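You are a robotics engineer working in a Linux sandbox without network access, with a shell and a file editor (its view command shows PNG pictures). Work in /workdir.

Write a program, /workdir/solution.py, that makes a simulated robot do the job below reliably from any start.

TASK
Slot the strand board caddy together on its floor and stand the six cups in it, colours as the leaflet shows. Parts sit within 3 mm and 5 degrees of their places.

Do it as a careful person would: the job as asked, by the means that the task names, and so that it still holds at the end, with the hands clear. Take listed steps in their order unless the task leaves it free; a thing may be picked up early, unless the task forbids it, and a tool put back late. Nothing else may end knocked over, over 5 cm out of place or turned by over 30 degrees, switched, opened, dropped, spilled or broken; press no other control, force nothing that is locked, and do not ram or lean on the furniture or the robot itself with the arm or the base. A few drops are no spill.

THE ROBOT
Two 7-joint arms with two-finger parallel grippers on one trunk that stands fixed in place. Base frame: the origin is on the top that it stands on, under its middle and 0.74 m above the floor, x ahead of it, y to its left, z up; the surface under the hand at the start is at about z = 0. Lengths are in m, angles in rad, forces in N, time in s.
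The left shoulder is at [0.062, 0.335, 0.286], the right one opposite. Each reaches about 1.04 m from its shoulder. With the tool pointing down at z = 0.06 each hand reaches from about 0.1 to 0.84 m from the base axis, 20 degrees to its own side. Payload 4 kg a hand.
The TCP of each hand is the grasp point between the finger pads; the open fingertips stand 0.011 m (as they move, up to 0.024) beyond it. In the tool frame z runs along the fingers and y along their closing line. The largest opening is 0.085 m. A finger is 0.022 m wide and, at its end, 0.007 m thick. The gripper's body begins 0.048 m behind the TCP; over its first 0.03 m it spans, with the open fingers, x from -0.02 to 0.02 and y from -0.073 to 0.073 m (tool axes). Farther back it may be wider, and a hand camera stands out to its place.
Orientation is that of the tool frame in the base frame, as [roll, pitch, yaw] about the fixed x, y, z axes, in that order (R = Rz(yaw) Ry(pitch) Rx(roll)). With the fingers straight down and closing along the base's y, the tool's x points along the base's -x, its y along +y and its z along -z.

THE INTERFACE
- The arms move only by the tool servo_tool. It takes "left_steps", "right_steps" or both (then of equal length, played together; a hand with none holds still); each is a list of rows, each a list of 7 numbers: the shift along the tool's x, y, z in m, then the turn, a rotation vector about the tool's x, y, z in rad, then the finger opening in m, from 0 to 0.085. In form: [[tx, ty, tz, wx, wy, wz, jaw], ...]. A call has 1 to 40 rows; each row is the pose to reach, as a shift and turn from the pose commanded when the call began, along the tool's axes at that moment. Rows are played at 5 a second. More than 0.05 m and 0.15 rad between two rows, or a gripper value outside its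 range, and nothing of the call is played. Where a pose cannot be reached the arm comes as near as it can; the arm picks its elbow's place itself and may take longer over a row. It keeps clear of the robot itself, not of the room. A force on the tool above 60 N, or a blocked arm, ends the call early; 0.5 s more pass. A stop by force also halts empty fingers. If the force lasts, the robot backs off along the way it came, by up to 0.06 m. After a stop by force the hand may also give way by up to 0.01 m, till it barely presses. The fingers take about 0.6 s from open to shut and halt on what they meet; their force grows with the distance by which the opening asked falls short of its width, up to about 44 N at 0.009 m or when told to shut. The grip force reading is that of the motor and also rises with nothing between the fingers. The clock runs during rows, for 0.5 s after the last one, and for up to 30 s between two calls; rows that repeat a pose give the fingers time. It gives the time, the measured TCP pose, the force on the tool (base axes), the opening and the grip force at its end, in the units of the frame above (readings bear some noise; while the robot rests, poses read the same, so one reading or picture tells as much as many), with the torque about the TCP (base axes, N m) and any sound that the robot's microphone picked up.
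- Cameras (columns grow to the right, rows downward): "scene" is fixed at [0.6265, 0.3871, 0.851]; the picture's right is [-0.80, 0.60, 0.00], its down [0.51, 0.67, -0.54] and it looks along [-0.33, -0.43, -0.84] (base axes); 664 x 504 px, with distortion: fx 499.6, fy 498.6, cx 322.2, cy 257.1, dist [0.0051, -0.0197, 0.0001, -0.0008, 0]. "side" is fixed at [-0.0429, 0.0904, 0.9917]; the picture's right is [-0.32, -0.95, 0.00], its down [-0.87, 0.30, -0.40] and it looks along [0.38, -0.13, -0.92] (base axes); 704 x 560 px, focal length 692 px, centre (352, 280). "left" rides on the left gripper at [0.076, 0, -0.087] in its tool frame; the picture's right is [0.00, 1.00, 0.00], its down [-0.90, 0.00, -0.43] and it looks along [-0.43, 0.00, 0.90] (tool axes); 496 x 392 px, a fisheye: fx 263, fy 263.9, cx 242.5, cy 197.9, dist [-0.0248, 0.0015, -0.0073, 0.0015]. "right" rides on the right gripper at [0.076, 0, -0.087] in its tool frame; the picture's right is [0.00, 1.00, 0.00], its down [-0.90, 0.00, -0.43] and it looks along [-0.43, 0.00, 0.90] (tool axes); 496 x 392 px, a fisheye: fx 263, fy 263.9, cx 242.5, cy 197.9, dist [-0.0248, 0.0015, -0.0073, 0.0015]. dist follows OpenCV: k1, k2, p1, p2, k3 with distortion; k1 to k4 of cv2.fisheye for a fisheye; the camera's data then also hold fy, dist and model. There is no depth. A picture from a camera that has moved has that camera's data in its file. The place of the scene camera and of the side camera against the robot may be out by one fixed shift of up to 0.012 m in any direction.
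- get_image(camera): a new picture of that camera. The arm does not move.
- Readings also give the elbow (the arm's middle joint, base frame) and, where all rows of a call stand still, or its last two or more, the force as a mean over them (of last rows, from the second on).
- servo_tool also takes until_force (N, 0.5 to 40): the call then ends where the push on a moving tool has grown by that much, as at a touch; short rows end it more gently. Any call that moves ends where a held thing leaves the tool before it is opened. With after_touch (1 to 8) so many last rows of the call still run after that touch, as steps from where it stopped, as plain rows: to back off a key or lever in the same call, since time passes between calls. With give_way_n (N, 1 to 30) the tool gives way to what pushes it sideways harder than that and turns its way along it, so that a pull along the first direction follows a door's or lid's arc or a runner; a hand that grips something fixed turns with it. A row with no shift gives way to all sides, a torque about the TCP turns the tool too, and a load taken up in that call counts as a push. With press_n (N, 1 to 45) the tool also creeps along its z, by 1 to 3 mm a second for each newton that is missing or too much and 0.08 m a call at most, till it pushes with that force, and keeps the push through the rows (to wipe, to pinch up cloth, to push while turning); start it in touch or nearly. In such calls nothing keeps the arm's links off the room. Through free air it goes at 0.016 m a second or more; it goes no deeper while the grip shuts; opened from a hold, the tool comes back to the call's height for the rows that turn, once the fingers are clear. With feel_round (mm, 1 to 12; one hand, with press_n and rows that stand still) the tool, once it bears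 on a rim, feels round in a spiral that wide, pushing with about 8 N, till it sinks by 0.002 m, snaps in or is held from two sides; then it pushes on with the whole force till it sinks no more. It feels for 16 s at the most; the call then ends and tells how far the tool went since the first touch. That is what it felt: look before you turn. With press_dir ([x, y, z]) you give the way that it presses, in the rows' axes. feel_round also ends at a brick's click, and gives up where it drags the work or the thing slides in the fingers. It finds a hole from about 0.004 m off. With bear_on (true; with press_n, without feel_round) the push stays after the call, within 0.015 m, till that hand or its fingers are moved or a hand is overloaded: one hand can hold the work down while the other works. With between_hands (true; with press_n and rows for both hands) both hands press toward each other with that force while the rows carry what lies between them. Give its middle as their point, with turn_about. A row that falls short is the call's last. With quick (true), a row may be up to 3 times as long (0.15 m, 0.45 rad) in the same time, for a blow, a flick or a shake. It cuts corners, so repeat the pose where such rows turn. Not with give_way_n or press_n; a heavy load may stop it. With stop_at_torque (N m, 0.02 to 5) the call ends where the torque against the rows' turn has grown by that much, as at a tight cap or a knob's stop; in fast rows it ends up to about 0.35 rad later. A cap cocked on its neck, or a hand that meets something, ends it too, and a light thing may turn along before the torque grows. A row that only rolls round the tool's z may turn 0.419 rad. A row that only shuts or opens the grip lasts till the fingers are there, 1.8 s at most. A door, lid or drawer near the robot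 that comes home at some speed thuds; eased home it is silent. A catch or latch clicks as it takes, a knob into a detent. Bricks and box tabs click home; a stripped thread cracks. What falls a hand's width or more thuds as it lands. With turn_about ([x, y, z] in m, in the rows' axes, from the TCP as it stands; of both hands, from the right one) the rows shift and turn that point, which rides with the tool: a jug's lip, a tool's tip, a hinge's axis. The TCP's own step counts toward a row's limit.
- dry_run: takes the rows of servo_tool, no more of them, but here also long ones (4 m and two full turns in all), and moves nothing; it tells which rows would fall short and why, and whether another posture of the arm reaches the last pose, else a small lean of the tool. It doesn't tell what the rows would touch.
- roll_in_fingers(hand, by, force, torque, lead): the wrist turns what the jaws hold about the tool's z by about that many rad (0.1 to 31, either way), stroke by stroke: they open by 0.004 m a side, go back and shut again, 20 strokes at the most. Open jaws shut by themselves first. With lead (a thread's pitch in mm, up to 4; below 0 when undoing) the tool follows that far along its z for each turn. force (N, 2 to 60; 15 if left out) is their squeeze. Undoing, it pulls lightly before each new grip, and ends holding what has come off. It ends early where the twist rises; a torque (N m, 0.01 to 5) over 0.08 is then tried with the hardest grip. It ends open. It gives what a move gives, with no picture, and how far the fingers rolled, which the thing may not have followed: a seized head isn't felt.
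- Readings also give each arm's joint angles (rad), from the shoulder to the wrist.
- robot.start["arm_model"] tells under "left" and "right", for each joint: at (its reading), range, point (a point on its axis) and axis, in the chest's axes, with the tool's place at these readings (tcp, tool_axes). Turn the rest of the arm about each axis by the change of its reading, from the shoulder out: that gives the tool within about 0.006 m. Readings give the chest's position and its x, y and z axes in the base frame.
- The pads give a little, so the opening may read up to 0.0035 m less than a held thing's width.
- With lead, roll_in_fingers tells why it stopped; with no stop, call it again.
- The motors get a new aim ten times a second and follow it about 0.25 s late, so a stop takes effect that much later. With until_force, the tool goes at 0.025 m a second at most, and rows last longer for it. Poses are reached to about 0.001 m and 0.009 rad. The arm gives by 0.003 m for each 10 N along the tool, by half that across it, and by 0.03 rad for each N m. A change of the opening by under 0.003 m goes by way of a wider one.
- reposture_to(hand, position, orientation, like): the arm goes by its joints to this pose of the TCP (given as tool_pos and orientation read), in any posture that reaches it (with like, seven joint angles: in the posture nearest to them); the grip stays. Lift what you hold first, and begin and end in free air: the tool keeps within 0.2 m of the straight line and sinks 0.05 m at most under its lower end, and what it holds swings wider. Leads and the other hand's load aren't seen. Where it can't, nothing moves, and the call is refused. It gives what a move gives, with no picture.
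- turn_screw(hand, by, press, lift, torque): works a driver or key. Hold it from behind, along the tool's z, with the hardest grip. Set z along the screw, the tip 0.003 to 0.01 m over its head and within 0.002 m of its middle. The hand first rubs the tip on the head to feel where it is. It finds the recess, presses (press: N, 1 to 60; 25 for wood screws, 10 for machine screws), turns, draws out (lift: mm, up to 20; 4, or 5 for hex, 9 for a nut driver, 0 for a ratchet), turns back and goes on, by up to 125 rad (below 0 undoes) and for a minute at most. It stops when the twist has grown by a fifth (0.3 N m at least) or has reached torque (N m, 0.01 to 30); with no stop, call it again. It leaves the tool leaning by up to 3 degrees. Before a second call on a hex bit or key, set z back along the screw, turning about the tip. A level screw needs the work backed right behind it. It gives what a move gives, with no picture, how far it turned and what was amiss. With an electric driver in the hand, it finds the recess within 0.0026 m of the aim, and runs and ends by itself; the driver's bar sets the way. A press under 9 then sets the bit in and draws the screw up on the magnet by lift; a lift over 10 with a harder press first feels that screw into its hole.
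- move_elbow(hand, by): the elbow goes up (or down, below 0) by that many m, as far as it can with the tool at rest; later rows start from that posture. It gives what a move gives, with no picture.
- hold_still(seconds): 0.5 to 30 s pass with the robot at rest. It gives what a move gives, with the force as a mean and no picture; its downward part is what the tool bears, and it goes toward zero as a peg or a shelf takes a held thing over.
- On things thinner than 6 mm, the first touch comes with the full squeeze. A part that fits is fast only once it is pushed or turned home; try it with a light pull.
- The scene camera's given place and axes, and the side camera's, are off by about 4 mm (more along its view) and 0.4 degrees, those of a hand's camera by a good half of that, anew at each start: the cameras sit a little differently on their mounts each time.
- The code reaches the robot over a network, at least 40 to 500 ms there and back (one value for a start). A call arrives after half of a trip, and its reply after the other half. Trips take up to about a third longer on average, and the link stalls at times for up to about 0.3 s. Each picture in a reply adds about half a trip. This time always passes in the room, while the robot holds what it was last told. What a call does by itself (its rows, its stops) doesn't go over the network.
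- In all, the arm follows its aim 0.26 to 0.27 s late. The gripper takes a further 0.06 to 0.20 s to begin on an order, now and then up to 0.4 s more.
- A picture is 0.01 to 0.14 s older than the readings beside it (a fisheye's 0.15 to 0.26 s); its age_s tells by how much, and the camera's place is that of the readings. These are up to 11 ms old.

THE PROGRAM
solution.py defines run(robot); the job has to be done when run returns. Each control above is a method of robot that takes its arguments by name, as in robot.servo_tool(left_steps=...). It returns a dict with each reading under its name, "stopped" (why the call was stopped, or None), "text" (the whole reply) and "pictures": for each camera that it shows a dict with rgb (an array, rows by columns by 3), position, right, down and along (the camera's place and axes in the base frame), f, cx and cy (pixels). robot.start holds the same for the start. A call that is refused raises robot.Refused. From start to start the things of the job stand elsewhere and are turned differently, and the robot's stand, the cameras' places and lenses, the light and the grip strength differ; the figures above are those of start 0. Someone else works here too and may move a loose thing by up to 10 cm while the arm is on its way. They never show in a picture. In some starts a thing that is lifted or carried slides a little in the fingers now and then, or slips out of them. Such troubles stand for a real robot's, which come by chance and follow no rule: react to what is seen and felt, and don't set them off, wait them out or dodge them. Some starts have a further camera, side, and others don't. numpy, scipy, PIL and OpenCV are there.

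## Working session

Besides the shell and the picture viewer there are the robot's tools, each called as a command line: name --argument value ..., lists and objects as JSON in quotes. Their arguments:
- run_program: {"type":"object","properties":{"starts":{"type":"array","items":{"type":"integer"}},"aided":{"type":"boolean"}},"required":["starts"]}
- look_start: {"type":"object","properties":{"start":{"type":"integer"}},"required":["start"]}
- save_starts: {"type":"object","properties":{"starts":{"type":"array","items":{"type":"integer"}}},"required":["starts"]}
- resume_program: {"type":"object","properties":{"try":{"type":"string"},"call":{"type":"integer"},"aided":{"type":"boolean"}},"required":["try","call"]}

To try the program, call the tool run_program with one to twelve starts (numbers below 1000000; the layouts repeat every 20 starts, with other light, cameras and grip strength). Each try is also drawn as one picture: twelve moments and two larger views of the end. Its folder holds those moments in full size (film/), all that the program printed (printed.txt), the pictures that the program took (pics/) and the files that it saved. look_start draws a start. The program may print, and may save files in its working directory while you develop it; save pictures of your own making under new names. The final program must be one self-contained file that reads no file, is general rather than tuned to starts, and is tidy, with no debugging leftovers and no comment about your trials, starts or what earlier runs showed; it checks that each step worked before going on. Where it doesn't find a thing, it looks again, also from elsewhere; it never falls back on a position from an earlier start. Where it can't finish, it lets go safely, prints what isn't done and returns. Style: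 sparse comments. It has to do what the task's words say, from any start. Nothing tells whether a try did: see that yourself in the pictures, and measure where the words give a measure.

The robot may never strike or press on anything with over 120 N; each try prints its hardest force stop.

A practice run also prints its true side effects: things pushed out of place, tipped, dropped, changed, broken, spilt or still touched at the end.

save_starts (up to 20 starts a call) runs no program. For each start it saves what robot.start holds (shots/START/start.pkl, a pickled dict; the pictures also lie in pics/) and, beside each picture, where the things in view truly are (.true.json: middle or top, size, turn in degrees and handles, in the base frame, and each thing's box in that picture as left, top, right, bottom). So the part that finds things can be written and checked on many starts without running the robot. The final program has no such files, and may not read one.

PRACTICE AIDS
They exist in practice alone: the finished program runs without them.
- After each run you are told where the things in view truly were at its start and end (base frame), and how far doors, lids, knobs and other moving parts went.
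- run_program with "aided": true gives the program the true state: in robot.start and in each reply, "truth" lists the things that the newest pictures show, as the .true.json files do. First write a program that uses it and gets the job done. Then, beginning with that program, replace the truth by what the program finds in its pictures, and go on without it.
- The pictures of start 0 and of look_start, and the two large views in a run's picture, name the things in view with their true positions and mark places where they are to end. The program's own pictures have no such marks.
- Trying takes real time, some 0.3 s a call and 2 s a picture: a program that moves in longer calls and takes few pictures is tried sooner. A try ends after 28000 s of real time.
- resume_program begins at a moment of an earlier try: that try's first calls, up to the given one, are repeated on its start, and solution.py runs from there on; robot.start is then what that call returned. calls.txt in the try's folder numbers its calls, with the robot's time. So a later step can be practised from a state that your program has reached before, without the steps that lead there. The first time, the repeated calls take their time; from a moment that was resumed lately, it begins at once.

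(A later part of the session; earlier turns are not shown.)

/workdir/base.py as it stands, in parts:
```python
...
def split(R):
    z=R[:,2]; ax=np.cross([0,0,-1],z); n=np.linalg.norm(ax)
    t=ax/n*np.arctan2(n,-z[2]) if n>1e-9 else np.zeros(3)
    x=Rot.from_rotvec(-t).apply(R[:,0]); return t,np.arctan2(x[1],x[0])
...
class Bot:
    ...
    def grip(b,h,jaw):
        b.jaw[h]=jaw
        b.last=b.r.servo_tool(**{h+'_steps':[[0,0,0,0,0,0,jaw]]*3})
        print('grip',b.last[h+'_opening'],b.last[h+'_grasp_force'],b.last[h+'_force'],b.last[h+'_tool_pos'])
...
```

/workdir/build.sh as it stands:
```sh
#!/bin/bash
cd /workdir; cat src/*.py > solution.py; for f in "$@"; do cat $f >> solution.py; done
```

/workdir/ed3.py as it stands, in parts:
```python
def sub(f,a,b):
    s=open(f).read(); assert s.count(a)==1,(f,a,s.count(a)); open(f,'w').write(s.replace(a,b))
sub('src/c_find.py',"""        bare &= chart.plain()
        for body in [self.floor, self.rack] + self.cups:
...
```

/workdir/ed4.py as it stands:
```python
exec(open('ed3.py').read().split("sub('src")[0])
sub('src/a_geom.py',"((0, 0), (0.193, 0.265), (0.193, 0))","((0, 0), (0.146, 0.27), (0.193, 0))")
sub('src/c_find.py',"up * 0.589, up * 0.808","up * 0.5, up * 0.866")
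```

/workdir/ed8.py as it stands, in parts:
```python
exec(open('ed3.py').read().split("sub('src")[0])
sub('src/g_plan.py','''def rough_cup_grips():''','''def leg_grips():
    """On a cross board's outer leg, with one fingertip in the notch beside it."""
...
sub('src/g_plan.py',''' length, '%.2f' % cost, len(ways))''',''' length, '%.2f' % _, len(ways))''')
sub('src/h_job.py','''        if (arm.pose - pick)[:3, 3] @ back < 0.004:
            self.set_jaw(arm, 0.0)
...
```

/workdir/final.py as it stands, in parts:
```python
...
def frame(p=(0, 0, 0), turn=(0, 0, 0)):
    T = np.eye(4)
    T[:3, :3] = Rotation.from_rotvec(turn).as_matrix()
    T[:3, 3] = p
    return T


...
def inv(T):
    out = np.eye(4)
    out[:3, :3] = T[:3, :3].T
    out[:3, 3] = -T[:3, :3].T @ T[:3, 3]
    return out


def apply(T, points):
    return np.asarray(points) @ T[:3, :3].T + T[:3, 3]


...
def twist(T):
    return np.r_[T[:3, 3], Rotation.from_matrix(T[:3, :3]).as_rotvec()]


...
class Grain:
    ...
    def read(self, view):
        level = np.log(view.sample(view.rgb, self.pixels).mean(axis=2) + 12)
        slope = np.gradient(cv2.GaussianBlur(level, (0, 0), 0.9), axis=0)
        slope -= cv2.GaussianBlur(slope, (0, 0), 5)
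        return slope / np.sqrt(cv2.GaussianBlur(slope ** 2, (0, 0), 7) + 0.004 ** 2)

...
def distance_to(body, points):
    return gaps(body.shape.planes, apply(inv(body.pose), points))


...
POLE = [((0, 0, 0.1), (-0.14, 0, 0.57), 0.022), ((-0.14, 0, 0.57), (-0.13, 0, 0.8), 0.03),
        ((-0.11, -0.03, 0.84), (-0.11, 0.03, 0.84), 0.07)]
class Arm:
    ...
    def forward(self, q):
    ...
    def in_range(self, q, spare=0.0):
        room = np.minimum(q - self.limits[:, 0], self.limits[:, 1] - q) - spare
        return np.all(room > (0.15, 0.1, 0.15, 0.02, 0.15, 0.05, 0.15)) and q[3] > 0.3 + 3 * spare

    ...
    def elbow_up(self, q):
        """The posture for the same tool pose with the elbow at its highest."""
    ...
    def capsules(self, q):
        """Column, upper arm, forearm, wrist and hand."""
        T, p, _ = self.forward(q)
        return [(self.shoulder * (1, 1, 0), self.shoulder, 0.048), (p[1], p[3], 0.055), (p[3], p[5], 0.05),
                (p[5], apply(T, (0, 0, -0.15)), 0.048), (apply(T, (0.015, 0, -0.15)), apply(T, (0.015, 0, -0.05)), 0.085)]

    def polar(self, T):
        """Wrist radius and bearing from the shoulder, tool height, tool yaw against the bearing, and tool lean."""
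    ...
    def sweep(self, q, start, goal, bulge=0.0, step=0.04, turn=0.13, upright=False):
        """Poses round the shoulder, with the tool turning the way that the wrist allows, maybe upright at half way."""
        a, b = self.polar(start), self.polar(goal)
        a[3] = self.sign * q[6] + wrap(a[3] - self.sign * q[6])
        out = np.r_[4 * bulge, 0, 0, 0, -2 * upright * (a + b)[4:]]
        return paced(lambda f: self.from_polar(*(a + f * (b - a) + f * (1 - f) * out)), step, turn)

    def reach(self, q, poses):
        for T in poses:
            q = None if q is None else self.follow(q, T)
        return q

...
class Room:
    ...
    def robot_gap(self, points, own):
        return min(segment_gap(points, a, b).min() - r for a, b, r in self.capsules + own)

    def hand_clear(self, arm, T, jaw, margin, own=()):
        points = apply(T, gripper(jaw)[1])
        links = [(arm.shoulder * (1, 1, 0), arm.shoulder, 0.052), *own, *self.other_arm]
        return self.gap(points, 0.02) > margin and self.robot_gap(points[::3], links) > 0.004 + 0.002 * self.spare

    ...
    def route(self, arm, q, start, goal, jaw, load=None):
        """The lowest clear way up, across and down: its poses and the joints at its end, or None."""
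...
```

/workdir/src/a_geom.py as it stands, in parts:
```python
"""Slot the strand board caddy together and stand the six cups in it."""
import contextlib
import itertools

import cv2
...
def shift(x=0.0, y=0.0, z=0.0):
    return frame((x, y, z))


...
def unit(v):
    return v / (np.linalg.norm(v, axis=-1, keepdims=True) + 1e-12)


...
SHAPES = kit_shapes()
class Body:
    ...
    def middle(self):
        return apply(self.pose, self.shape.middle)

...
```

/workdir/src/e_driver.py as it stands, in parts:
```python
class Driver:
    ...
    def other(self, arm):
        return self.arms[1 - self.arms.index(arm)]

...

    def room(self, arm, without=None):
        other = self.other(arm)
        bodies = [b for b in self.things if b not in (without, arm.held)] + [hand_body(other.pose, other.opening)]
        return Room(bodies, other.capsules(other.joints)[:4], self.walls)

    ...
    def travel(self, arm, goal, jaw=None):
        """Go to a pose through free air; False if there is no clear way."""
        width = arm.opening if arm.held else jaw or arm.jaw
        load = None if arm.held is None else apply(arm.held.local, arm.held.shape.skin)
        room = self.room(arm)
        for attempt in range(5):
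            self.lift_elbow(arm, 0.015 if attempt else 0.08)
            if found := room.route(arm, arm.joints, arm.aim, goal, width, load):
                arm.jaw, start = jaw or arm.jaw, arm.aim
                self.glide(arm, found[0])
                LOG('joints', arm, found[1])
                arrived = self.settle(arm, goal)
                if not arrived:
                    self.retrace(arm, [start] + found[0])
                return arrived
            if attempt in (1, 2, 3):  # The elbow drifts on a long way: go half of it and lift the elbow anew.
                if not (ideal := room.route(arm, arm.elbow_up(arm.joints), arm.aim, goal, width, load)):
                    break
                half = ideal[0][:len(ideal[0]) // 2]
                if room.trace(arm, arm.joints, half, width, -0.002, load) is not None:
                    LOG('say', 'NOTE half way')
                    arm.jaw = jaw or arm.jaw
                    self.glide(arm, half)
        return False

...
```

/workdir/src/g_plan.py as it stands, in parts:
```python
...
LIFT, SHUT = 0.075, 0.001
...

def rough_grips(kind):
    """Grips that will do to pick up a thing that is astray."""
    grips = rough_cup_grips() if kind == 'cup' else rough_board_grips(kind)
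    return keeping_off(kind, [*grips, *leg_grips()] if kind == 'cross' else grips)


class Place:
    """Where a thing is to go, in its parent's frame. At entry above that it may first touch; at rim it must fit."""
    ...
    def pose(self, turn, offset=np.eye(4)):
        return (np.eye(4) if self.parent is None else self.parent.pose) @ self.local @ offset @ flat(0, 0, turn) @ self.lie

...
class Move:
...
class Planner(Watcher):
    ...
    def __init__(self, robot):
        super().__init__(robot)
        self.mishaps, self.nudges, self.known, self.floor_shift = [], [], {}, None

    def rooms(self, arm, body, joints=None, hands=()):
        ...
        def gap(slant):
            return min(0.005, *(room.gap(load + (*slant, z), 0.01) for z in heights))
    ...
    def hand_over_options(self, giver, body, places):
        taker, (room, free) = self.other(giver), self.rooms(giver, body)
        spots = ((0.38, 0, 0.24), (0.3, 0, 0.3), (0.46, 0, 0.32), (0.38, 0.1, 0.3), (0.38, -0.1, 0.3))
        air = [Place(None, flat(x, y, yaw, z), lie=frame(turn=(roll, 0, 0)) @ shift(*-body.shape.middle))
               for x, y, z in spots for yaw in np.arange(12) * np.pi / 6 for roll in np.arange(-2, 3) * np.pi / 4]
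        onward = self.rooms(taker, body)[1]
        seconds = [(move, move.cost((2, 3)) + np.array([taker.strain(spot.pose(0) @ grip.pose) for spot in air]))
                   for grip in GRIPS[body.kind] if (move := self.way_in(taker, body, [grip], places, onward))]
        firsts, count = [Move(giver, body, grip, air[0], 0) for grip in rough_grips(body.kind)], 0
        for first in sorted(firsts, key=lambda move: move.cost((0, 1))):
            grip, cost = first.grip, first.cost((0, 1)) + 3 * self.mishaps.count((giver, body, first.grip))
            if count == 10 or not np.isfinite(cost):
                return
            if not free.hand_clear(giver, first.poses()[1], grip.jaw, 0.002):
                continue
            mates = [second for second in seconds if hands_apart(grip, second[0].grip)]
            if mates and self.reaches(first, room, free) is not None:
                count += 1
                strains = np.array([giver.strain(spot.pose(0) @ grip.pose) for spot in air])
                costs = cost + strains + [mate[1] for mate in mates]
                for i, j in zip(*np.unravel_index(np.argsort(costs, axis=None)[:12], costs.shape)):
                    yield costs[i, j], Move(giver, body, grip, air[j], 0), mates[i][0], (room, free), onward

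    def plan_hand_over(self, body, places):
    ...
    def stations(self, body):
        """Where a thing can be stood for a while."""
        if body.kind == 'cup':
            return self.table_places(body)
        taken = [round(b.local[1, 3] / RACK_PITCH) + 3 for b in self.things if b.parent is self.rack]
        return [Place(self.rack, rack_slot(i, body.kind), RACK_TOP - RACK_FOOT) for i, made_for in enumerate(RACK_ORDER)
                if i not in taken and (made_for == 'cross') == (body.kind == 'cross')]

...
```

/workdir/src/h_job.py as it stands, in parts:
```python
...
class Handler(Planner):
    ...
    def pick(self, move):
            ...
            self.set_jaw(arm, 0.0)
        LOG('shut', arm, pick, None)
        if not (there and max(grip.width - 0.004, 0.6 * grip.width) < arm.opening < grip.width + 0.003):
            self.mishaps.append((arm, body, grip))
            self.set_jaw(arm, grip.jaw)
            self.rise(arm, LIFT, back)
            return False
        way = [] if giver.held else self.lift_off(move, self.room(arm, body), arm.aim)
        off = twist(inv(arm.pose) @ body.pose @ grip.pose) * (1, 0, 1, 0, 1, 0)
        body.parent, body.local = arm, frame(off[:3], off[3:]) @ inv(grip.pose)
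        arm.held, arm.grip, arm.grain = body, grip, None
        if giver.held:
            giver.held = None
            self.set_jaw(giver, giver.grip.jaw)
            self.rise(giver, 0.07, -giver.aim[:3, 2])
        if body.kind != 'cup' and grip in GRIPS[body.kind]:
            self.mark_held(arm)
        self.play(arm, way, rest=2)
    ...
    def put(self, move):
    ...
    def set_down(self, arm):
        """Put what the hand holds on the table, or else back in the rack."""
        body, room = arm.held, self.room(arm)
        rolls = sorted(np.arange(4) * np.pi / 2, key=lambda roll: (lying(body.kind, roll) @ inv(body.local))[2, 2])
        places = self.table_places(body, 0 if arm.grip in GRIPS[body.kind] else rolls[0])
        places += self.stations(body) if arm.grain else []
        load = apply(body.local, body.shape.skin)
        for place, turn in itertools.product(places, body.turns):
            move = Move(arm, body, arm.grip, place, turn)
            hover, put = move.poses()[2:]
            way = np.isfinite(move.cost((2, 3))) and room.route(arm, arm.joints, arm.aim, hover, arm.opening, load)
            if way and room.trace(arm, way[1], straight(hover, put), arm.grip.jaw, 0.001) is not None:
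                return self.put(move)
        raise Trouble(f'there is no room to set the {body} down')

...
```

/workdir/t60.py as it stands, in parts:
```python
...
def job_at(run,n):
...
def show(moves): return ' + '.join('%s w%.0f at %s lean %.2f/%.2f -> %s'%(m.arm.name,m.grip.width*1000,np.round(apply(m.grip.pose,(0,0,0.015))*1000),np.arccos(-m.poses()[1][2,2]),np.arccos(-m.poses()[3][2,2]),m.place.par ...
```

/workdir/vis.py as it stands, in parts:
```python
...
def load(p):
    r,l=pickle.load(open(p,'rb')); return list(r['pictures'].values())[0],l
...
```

View /workdir/v/a.png

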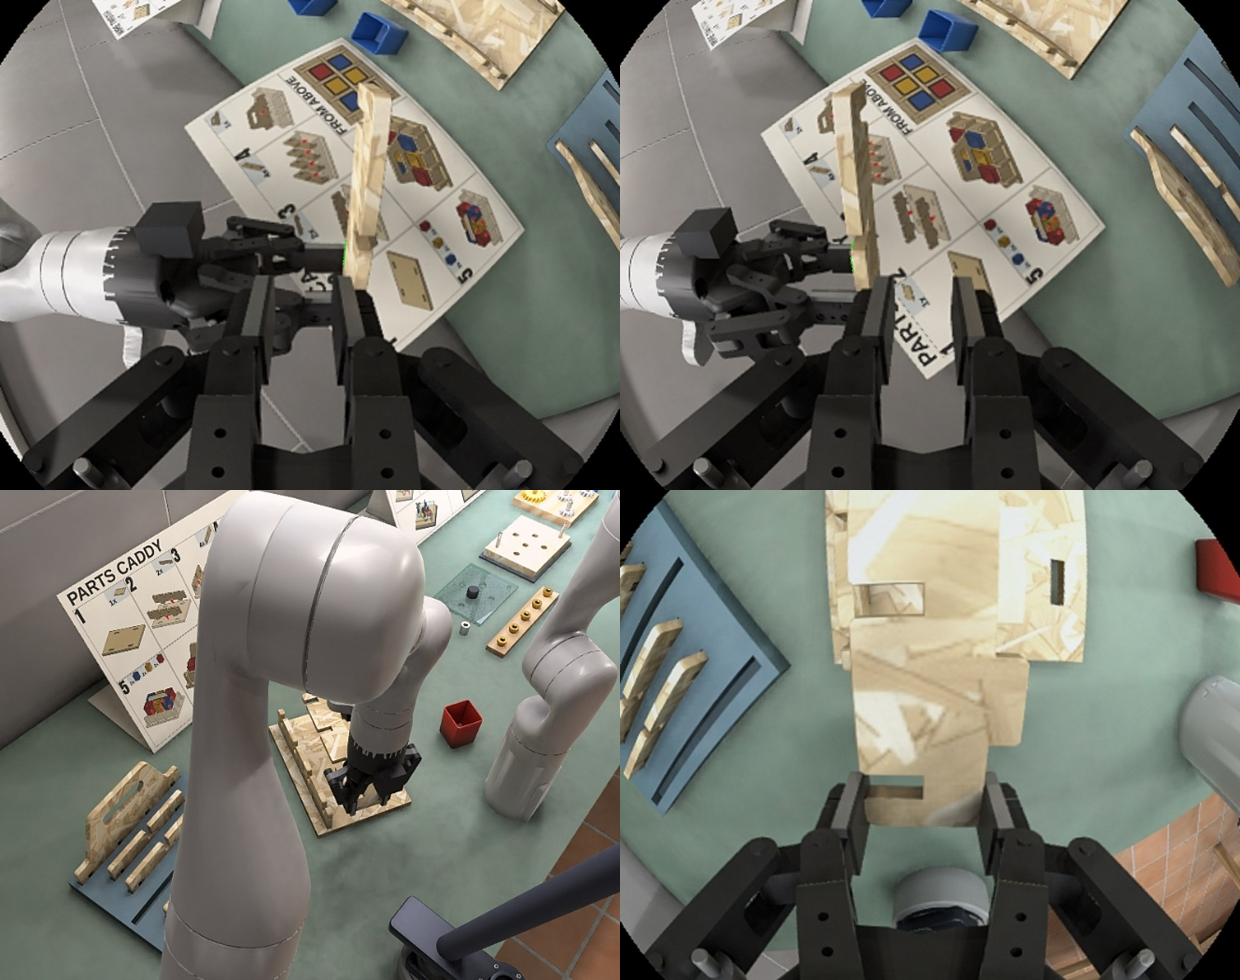

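```bash
cd /workdir && cat > t74.py <<'E'
exec(open('t60.py').read())
from scipy.optimize import least_squares
run='runs/045_start307'
job=job_at(run,45); d=_pk.load(open(run+'/view043.pkl','rb')); h=_pk.load(open(run+'/view045.pkl','rb'))['hand']
arm=job.arms[0]; L=d['links'][len(POLE):][:5]
def res(q):
    c=arm.capsules(q); return np.r_[np.concatenate([np.subtract(c[i][1],L[i][1]) for i in range(5)]),0.2*twist(inv(arm.forward(q)[0])@h)[3:]]
q0=arm.reach(arm.ready_joints,arm.sweep(arm.ready_joints,arm.ready,h)); print('ideal',q0.round(2))
r=least_squares(res,q0); q=r.x; print('real',q.round(2),r.cost, 'up',arm.elbow_up(q).round(2)); print('polar',np.round(arm.polar(h),2))
body=[b for b in job.things if b.astray][0]; print(body,body.middle)
arm.joints,arm.aim,arm.pose,arm.opening=q,h,h,0.044; body.put(body.pose,arm); arm.held=body; job.active=arm
v=np.array([374.2,-89.9,288.3,767.,205.5,496.2])/1000; g=np.array([106,11.8,22,0,2221.4,-2221.4])/1000
goal=frame(v[:3],v[3:])@frame(g[:3],g[3:]); print('goal polar',np.round(arm.polar(goal),2))
room=job.room(arm); load=apply(body.local,body.shape.skin)
def why(q,T):
    links=arm.capsules(q); o=[arm.in_range(q)]
    for i,(a,b,r) in enumerate(links[1:4]):
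        p=np.linspace(a,b,12); o.append((round(room.gap(p,0.08)-r,3),round(room.robot_gap(p,links[:1] if i==2 else [])-r-0.01,3)))
    p=apply(T,load); return o,room.hand_clear(arm,T,0.044,0.001,links[1:2]),round(room.gap(p,0.02),3),round(room.robot_gap(p,links[:2]),3)
for qq in (q,q0):
    print('start',why(qq,h)); e=arm.reach(qq,arm.sweep(qq,h,goal,0,0.08,0.3)); print('end',e is not None and why(e,goal)); print(room.route(arm,qq,h,goal,0.044,load) is not None)
print([np.round(l[1],3) for l in d['links'][len(POLE):][5:]]); print([np.round(l[1],3) for l in job.arms[1].capsules(job.arms[1].joints)])
E
OMP_NUM_THREADS=1 python t74.py 2>&1 | tail -20 | cut -c1-220; grep -n "class Fit" -A75 src/b_vision.py | grep -n "def \|contrast\|label\|weight" | cut -c1-170; sed -n 142,174p src/e_driver.py
```

```text
ideal [ 1.17  0.53 -0.13  1.77  0.11  0.87 -0.85]
real [ 1.28  0.52  0.03  1.77  0.    0.86 -0.75] 8.506798212481067e-08 up [ 1.28  0.52  0.03  1.77  0.    0.86 -0.75]
polar [ 0.45 -1.26  0.13  0.76  0.02 -0.  ]
side board [ 0.28889515 -0.14495502  0.12061447]
goal polar [ 0.35 -0.55  0.31 -2.07  0.79 -0.  ]
start ([np.True_, (np.float64(0.041), np.float64(0.184)), (np.float64(0.247), np.float64(0.17)), (np.float64(0.236), np.float64(0.165))], np.True_, np.float64(0.117), np.float64(0.189))
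end ([np.True_, (np.float64(0.008), np.float64(0.266)), (np.float64(0.013), np.float64(0.347)), (np.float64(0.232), np.float64(0.323))], np.True_, np.float64(0.279), np.float64(0.228))
False
start ([np.True_, (np.float64(0.04), np.float64(0.204)), (np.float64(0.24), np.float64(0.169)), (np.float64(0.237), np.float64(0.165))], np.True_, np.float64(0.117), np.float64(0.189))
end ([np.True_, (np.float64(-0.005), np.float64(0.265)), (np.float64(0.0), np.float64(0.365)), (np.float64(0.232), np.float64(0.323))], np.True_, np.float64(0.279), np.float64(0.228))
False
[array([ 0.06 , -0.33 ,  0.286]), array([ 0.044, -0.38 ,  0.703]), array([ 0.26 , -0.301,  0.918]), array([ 0.409, -0.278,  0.867]), array([ 0.508, -0.263,  0.849])]
[array([ 0.06 , -0.33 ,  0.286]), array([ 0.03 , -0.347,  0.705]), array([ 0.257, -0.301,  0.918]), array([ 0.407, -0.278,  0.867]), array([ 0.506, -0.263,  0.85 ])]
4:164-    def __init__(self, views, bodies, scene, free, reaches=(0.006, 0.003, 0.0012, 0.0008)):
15:175-    def residual(self, view, body, edges):
20:180-    def step(self, softness):
50:210-    def agreement(self, body=None, view=None):
57:217-    def undo(self):
    def unpark(self, arm):
        if apart(arm.aim, arm.parked)[0] < 0.03:
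            self.glide(arm, arm.sweep(arm.joints, arm.aim, arm.ready))

    def get_ready(self, arm):
        """Draw the hand up and in, and bring the arm to its ready pose with the elbow on top."""
        radius, bearing, z, *turn = arm.polar(arm.aim)
        self.glide(arm, straight(arm.aim, arm.from_polar(min(radius, 0.48), bearing, max(z, 0.38), *turn)))
        twisted = arm.joints[1] < 0 or abs(arm.joints[2]) > 1
        if twisted or not self.travel(arm, arm.ready) or np.abs(arm.joints - arm.ready_joints).max() > 0.7:
            self.reposture(arm)

    def reposture(self, arm):
        orientation = Rotation.from_matrix(arm.ready[:3, :3]).as_euler('xyz')
        try:
            self.note(self.robot.reposture_to(hand=arm.name, position=arm.ready[:3, 3].tolist(),
                                              orientation=orientation.tolist(), like=arm.ready_joints.tolist()))
        except self.robot.Refused as refusal:
            raise Trouble(f'the {arm.name} arm cannot get out of the way') from refusal
        LOG('say', 'NOTE reposture', arm.name, arm.joints.round(2), arm.ready_joints.round(2))
        self.trim(arm)

    def withdraw(self, arm):
        if not self.travel(arm, arm.ready):
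            LOG('say', 'NOTE withdraw', arm.name, mm(arm.pose), arm.joints.round(2))
            self.rise(arm, max(0.0, 0.22 - arm.aim[2, 3]))
            self.get_ready(arm)

    def park(self, arm):
        if apart(arm.aim, arm.parked)[0] > 0.03:
            self.withdraw(arm)
            self.lift_elbow(arm, 0.015)
            self.glide(arm, arm.sweep(arm.joints, arm.aim, arm.parked))
```

```bash
cd /workdir && sed -n 118,162p src/b_vision.py | cut -c1-150; sed -n 208,217p src/b_vision.py; grep -h -B1 "NOTE pivoted" runs/0{36,37,38,42,43,45}*/log.txt | grep "look#" | awk '{print $(NF-1),$NF}' | tr '\n' ';'
```

```text
    keep &= ((t > front) | (crease & alike)) & (~alike | (lit & (face[:, 2] < 0.5)))
    if body.colour == 'wood':
        keep &= ~(np.isfinite(t) & np.isin(colour[which], ('red', 'yellow', 'paper')))
    weights = np.where(lit[:, None], CONTRAST['lit'], CONTRAST[body.colour])
    return local[keep, 0], tangent[keep], out[keep], weights[keep]


def measure_edges(view, body, scene, reach):
    """Look across each expected edge for the real one, up to reach metres away."""
    local, tangent, out, weights = visible_edges(view, body, scene)
    if not len(local):
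        return None
    point = apply(body.pose, local)
    uv = view.project(point)
    along = unit(view.project(point + 1e-4 * tangent) - uv)
    across = along[:, ::-1] * [1, -1]
    outward = ((view.project(point + 1e-4 * out) - uv) * across).sum(axis=1) / 1e-4
    across *= np.sign(outward)[:, None]
    span = np.clip(np.abs(outward) * reach, 2.0, 30.0)
    steps = np.arange(-int(span.max()) - 2, int(span.max()) + 2.1, 0.5)
    line = uv[:, None] + steps[:, None] * across[:, None]
    profile = sum(view.sample(view.rgb, line + k * along[:, None]) for k in (-1, 0, 1)) / 3
    telling = profile[np.arange(len(uv)), :, weights.argmax(axis=1)]
    clipped = np.where(np.abs(steps) < span[:, None] + 1, telling, 255).min(axis=1) > 236
    profile = np.einsum('nsc,nc->ns', profile, weights)
    drop = (profile[:, :-4] + profile[:, 1:-3] - profile[:, 3:-1] - profile[:, 4:]) / 2
    steps = steps[2:-2]
    drop *= view.inside(line[:, 2:-2])
    peak = (drop[:, 1:-1] >= drop[:, :-2]) & (drop[:, 1:-1] > drop[:, 2:])
    ratio = np.abs(steps[1:-1]) / span[:, None]
    score = np.where(peak & (ratio <= 1), drop[:, 1:-1] * (1 - 0.5 * ratio ** 2), 0)
    rows, best = np.arange(len(uv)), score.argmax(axis=1) + 1
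    a, b, c = drop[rows, best - 1], drop[rows, best], drop[rows, best + 1]
    offset = steps[best] + 0.25 * np.clip((a - c) / np.minimum(a - 2 * b + c, -1e-6), -1, 1)
    weight = np.clip((score.max(axis=1) - 5) / 25, 0, 1)
    keep = ~clipped | (weight > 0.15)
    return [a[keep] for a in (local, uv + offset[:, None] * across, across, weight, span)] if keep.any() else None


def lineage(body):
    return [] if body is None else [body] + lineage(getattr(body, 'parent', None))


class Fit:
    """Moves things and camera mounts (free: thing -> play per axis) till their edges lie on those in the views."""
            self.spread[thing] = spread[6 * i:6 * i + 6]

    def agreement(self, body=None, view=None):
        """Share of the expected edge samples that lie on an edge in the picture, and how many do."""
        hits = [(np.abs(self.residual(v, b, e)[1]) < 1.0) & (e[3] > 0.15) for v, b, e in self.found
                if body in (None, b) and view in (None, v)]
        hits = np.concatenate(hits) if hits else np.zeros(1, bool)
        return hits.mean(), int(hits.sum())

    def undo(self):
0.86 154;0.81 106;0.92 325;0.79 111;0.91 350;0.97 248;0.92 419;0.90 323;0.89 251;0.97 200;0.94 195;0.93 264;0.99 179;0.83 191;0.96 113;0.95 207;0.96 238;0.90 56;0.94 162;0.94 241;0.78 219;0.91 296;grep: runs/036*/log.txt: No such file or directory
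```

```bash
cd /workdir && cat > ed9.py <<'E'
exec(open('ed3.py').read().split("sub('src")[0])
sub('src/a_geom.py','import contextlib\n','import contextlib\nimport functools\n')
sub('src/g_plan.py','def rough_grips(kind):','@functools.cache\ndef rough_grips(kind):')
sub('src/g_plan.py','''                    yield costs[i, j], Move(giver, body, grip, air[j], 0), mates[i][0], (room, free), onward
''','''                    moves = Move(giver, body, grip, air[j], 0), mates[i][0]
                    yield costs[i, j] + 5 * self.before_leaflet(*moves), *moves, (room, free), onward

    def before_leaflet(self, first, second):
        """The share of a board that the taking hand would see against a leaflet, where its edges do not show."""
        held = first.place.pose(0)
        eye = (held @ second.grip.pose @ shift(z=-LIFT) @ second.arm.camera)[:3, 3]
        rays = eye + unit(apply(held, first.body.shape.skin[::40]) - eye)[:, None] * np.arange(0.1, 0.7, 0.03)[:, None]
        leaflets = [b for b in self.things if b.kind == 'leaflet']
        return np.mean([any(distance_to(leaflet, ray).min() < 0 for leaflet in leaflets) for ray in rays])
''')
sub('src/g_plan.py','''        self.mishaps, self.nudges, self.known, self.floor_shift = [], [], {}, None
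''','''        self.mishaps, self.nudges, self.known, self.origins, self.floor_shift = [], [], {}, {}, None
''')
sub('src/h_job.py','''        off = twist(inv(arm.pose) @ body.pose @ grip.pose) * (1, 0, 1, 0, 1, 0)
''','''        spot = shift(*body.middle[:2])
        self.origins[body] = [] if body.parent else [Place(None, spot, lie=inv(spot) @ body.pose)]
        off = twist(inv(arm.pose) @ body.pose @ grip.pose) * (1, 0, 1, 0, 1, 0)
''')
sub('src/h_job.py','''        """Put what the hand holds on the table, or else back in the rack."""''','''        """Put what the hand holds on the table, or else back in the rack or where it lay."""''')
sub('src/h_job.py','''        places += self.stations(body) if arm.grain else []
''','''        places += (self.stations(body) if arm.grain else []) + self.origins[body]
''')
sub('src/e_driver.py','''                if not (ideal := room.route(arm, arm.elbow_up(arm.joints), arm.aim, goal, width, load)):
''','''                wider = self.room(arm, beyond=0.05 * bool(arm.held))
                if not (ideal := wider.route(arm, arm.elbow_up(arm.joints), arm.aim, goal, width, load)):
''')
sub('src/e_driver.py','''    def room(self, arm, without=None):''','''    def room(self, arm, without=None, beyond=0.0):''')
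sub('src/e_driver.py','''other.capsules(other.joints)[:4], self.walls)''','''other.capsules(other.joints)[:4], self.walls + beyond)''')
E
python ed9.py && python strip.py && grep -n "self.walls =\|self.walls,.*=" src/*.py; python - <<'E'
exec(open('/workdir/t60.py').read())
print({k:len(SHAPES[k].skin) for k in ('side','cross','handle')})
E
export OMP_NUM_THREADS=1; (timeout 500 python t73.py 045_start302:1 > o1.txt 2>&1 & timeout 500 python t73.py 045_start307:1 045_start283:0 > o2.txt 2>&1; wait); cat o1.txt o2.txt | cut -c1-200; cat x6.py
```

```text
unused ['run']
2421 lines; longer than 130: 0 longest 124
src/d_motion.py:163:        self.capsules, self.walls = POLE + capsules, walls
src/e_driver.py:11:        self.walls = np.array([0.68, max(0.435, self.arms[0].pose[1, 3] + 0.3)])
src/f_watch.py:38:        self.found, self.floor, self.rack, self.walls = found, found.floor, found.rack, found.table
{'side': 548, 'cross': 350, 'handle': 838}
Traceback (most recent call last):
  File "/workdir/t73.py", line 21, in <module>
    run,k=a.split(':'); job=state('runs/'+run,int(k)); b=[b for b in job.things if b.astray][0]; print(a,b,np.round(b.middle*1000),b.pose[:3,2].round(2))
                            ~~~~~^^^^^^^^^^^^^^^^^^^^
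  File "/workdir/t73.py", line 7, in state
    L=open(run+'/log.txt').read().split('\n'); idx=[i for i,l in enumerate(L) if 'NOTE found' in l][k]
                                                   ~~~~~~~~~~~~~~~~~~~~~~~~~~~~~~~~~~~~~~~~~~~~~~~~^^^
IndexError: list index out of range
045_start307:1 side board [ 289. -145.   16.] [0.48 0.87 0.01]
  retrieval left w44 at [106.  -3.  22.] lean 0.01/0.79 -> [ 380. -100.  300.] + right w9 at [ 0. -0. 18.] lean 1.56/0.00 -> rack 15s
045_start283:0 side board [237. 101.  41.] [-0.61  0.17  0.77]
  retrieval None 10s
  other ('right w9 at [ 0.  0. 18.] lean 0.00/0.00 -> floor', array([148., 127.,  33.]))
   push option [-0.96  0.27] 0.03 -0.41 0
   push option [-0.96  0.27] 0.055 0.09 0
   push option [-0.27 -0.96] 0.03 1.90 24
  push ('right', array([273.3, 230.4,  49.5]), array([263.1, 193.8,  49.5])) 6s

def install_drops(job,rng):
    """dev only: open the jaws somewhere on the way"""
    job.drop=False
    glide=Job.glide
    def dropping(self,arm,poses):
        poses=list(poses)
        if not (self.drop and arm.held and len(poses)>3): return glide(self,arm,poses)
        self.drop=False
        k=int(rng.integers(0,len(poses)))
        if arm.held.kind=='cup' and rng.random()<0.75:
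            poses=poses[:k+1]; glide(self,arm,poses)
            for lean in rng.permutation([0.8,-0.8]):
                goal=raised(arm.aim,0.03)@frame(turn=(0,lean,0))
                if self.travel(arm,goal): break
            poses=[arm.aim]; k=1
        poses+=poses[-1:]*7
        part=poses[:k+6]
        for a in range(0,len(part),40):
            rows=[[*map(float,twist(inv(arm.aim)@T)),float(min(0.085,arm.grip.width+0.01) if k-1<=a+i<=k+2 else 0)] for i,T in enumerate(part[a:a+40])]
            st=self.note(self.robot.servo_tool(**{arm.name+'_steps':rows})); arm.aim=arm.pose if st else part[a:a+40][-1]
            if st: break
        LOG('say','NOTE dropped',str(arm.held),k,len(poses)-7,mm(poses[k])[:3],'now',mm(arm.pose)[:3],(st or '')[:50])
        self.note(self.robot.servo_tool(**{arm.name+'_steps':[[0.0]*7]*4}))
        self.check_holds(arm,part)
    Job.glide=dropping

_run6=run
def run(robot):
    n=which_start(robot); seed=int(abs(robot.start['left_force'][0])*10+robot.start['pictures']['scene']['rgb'].sum())%100000
    rng=np.random.default_rng(seed)
    stages={int(rng.integers(0,8)),*map(int,rng.choice([1,2,3,4,5,6],2,replace=False)+100)}; count={'b':0,'c':100}; seen=set()
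    put=Job.put
    def counted(self,move):
        if not hasattr(self,'drop'): install_drops(self,rng)
        key='c' if move.body.kind=='cup' else 'b'
        if (move.body,move.body.kind=='handle' and move.place.parent is self.floor) not in seen:
            seen.add((move.body,move.body.kind=='handle' and move.place.parent is self.floor))
            self.drop=count[key]+(key=='c') in stages; count[key]+=1
        put(self,move)
    Job.put=counted
    _run6(robot)
```

```bash
cd /workdir && mkdir -p bak/src_046 && cp src/*.py bak/src_046/ && ./build.sh dev_tail.py x6.py
```

```text
(no output)
```

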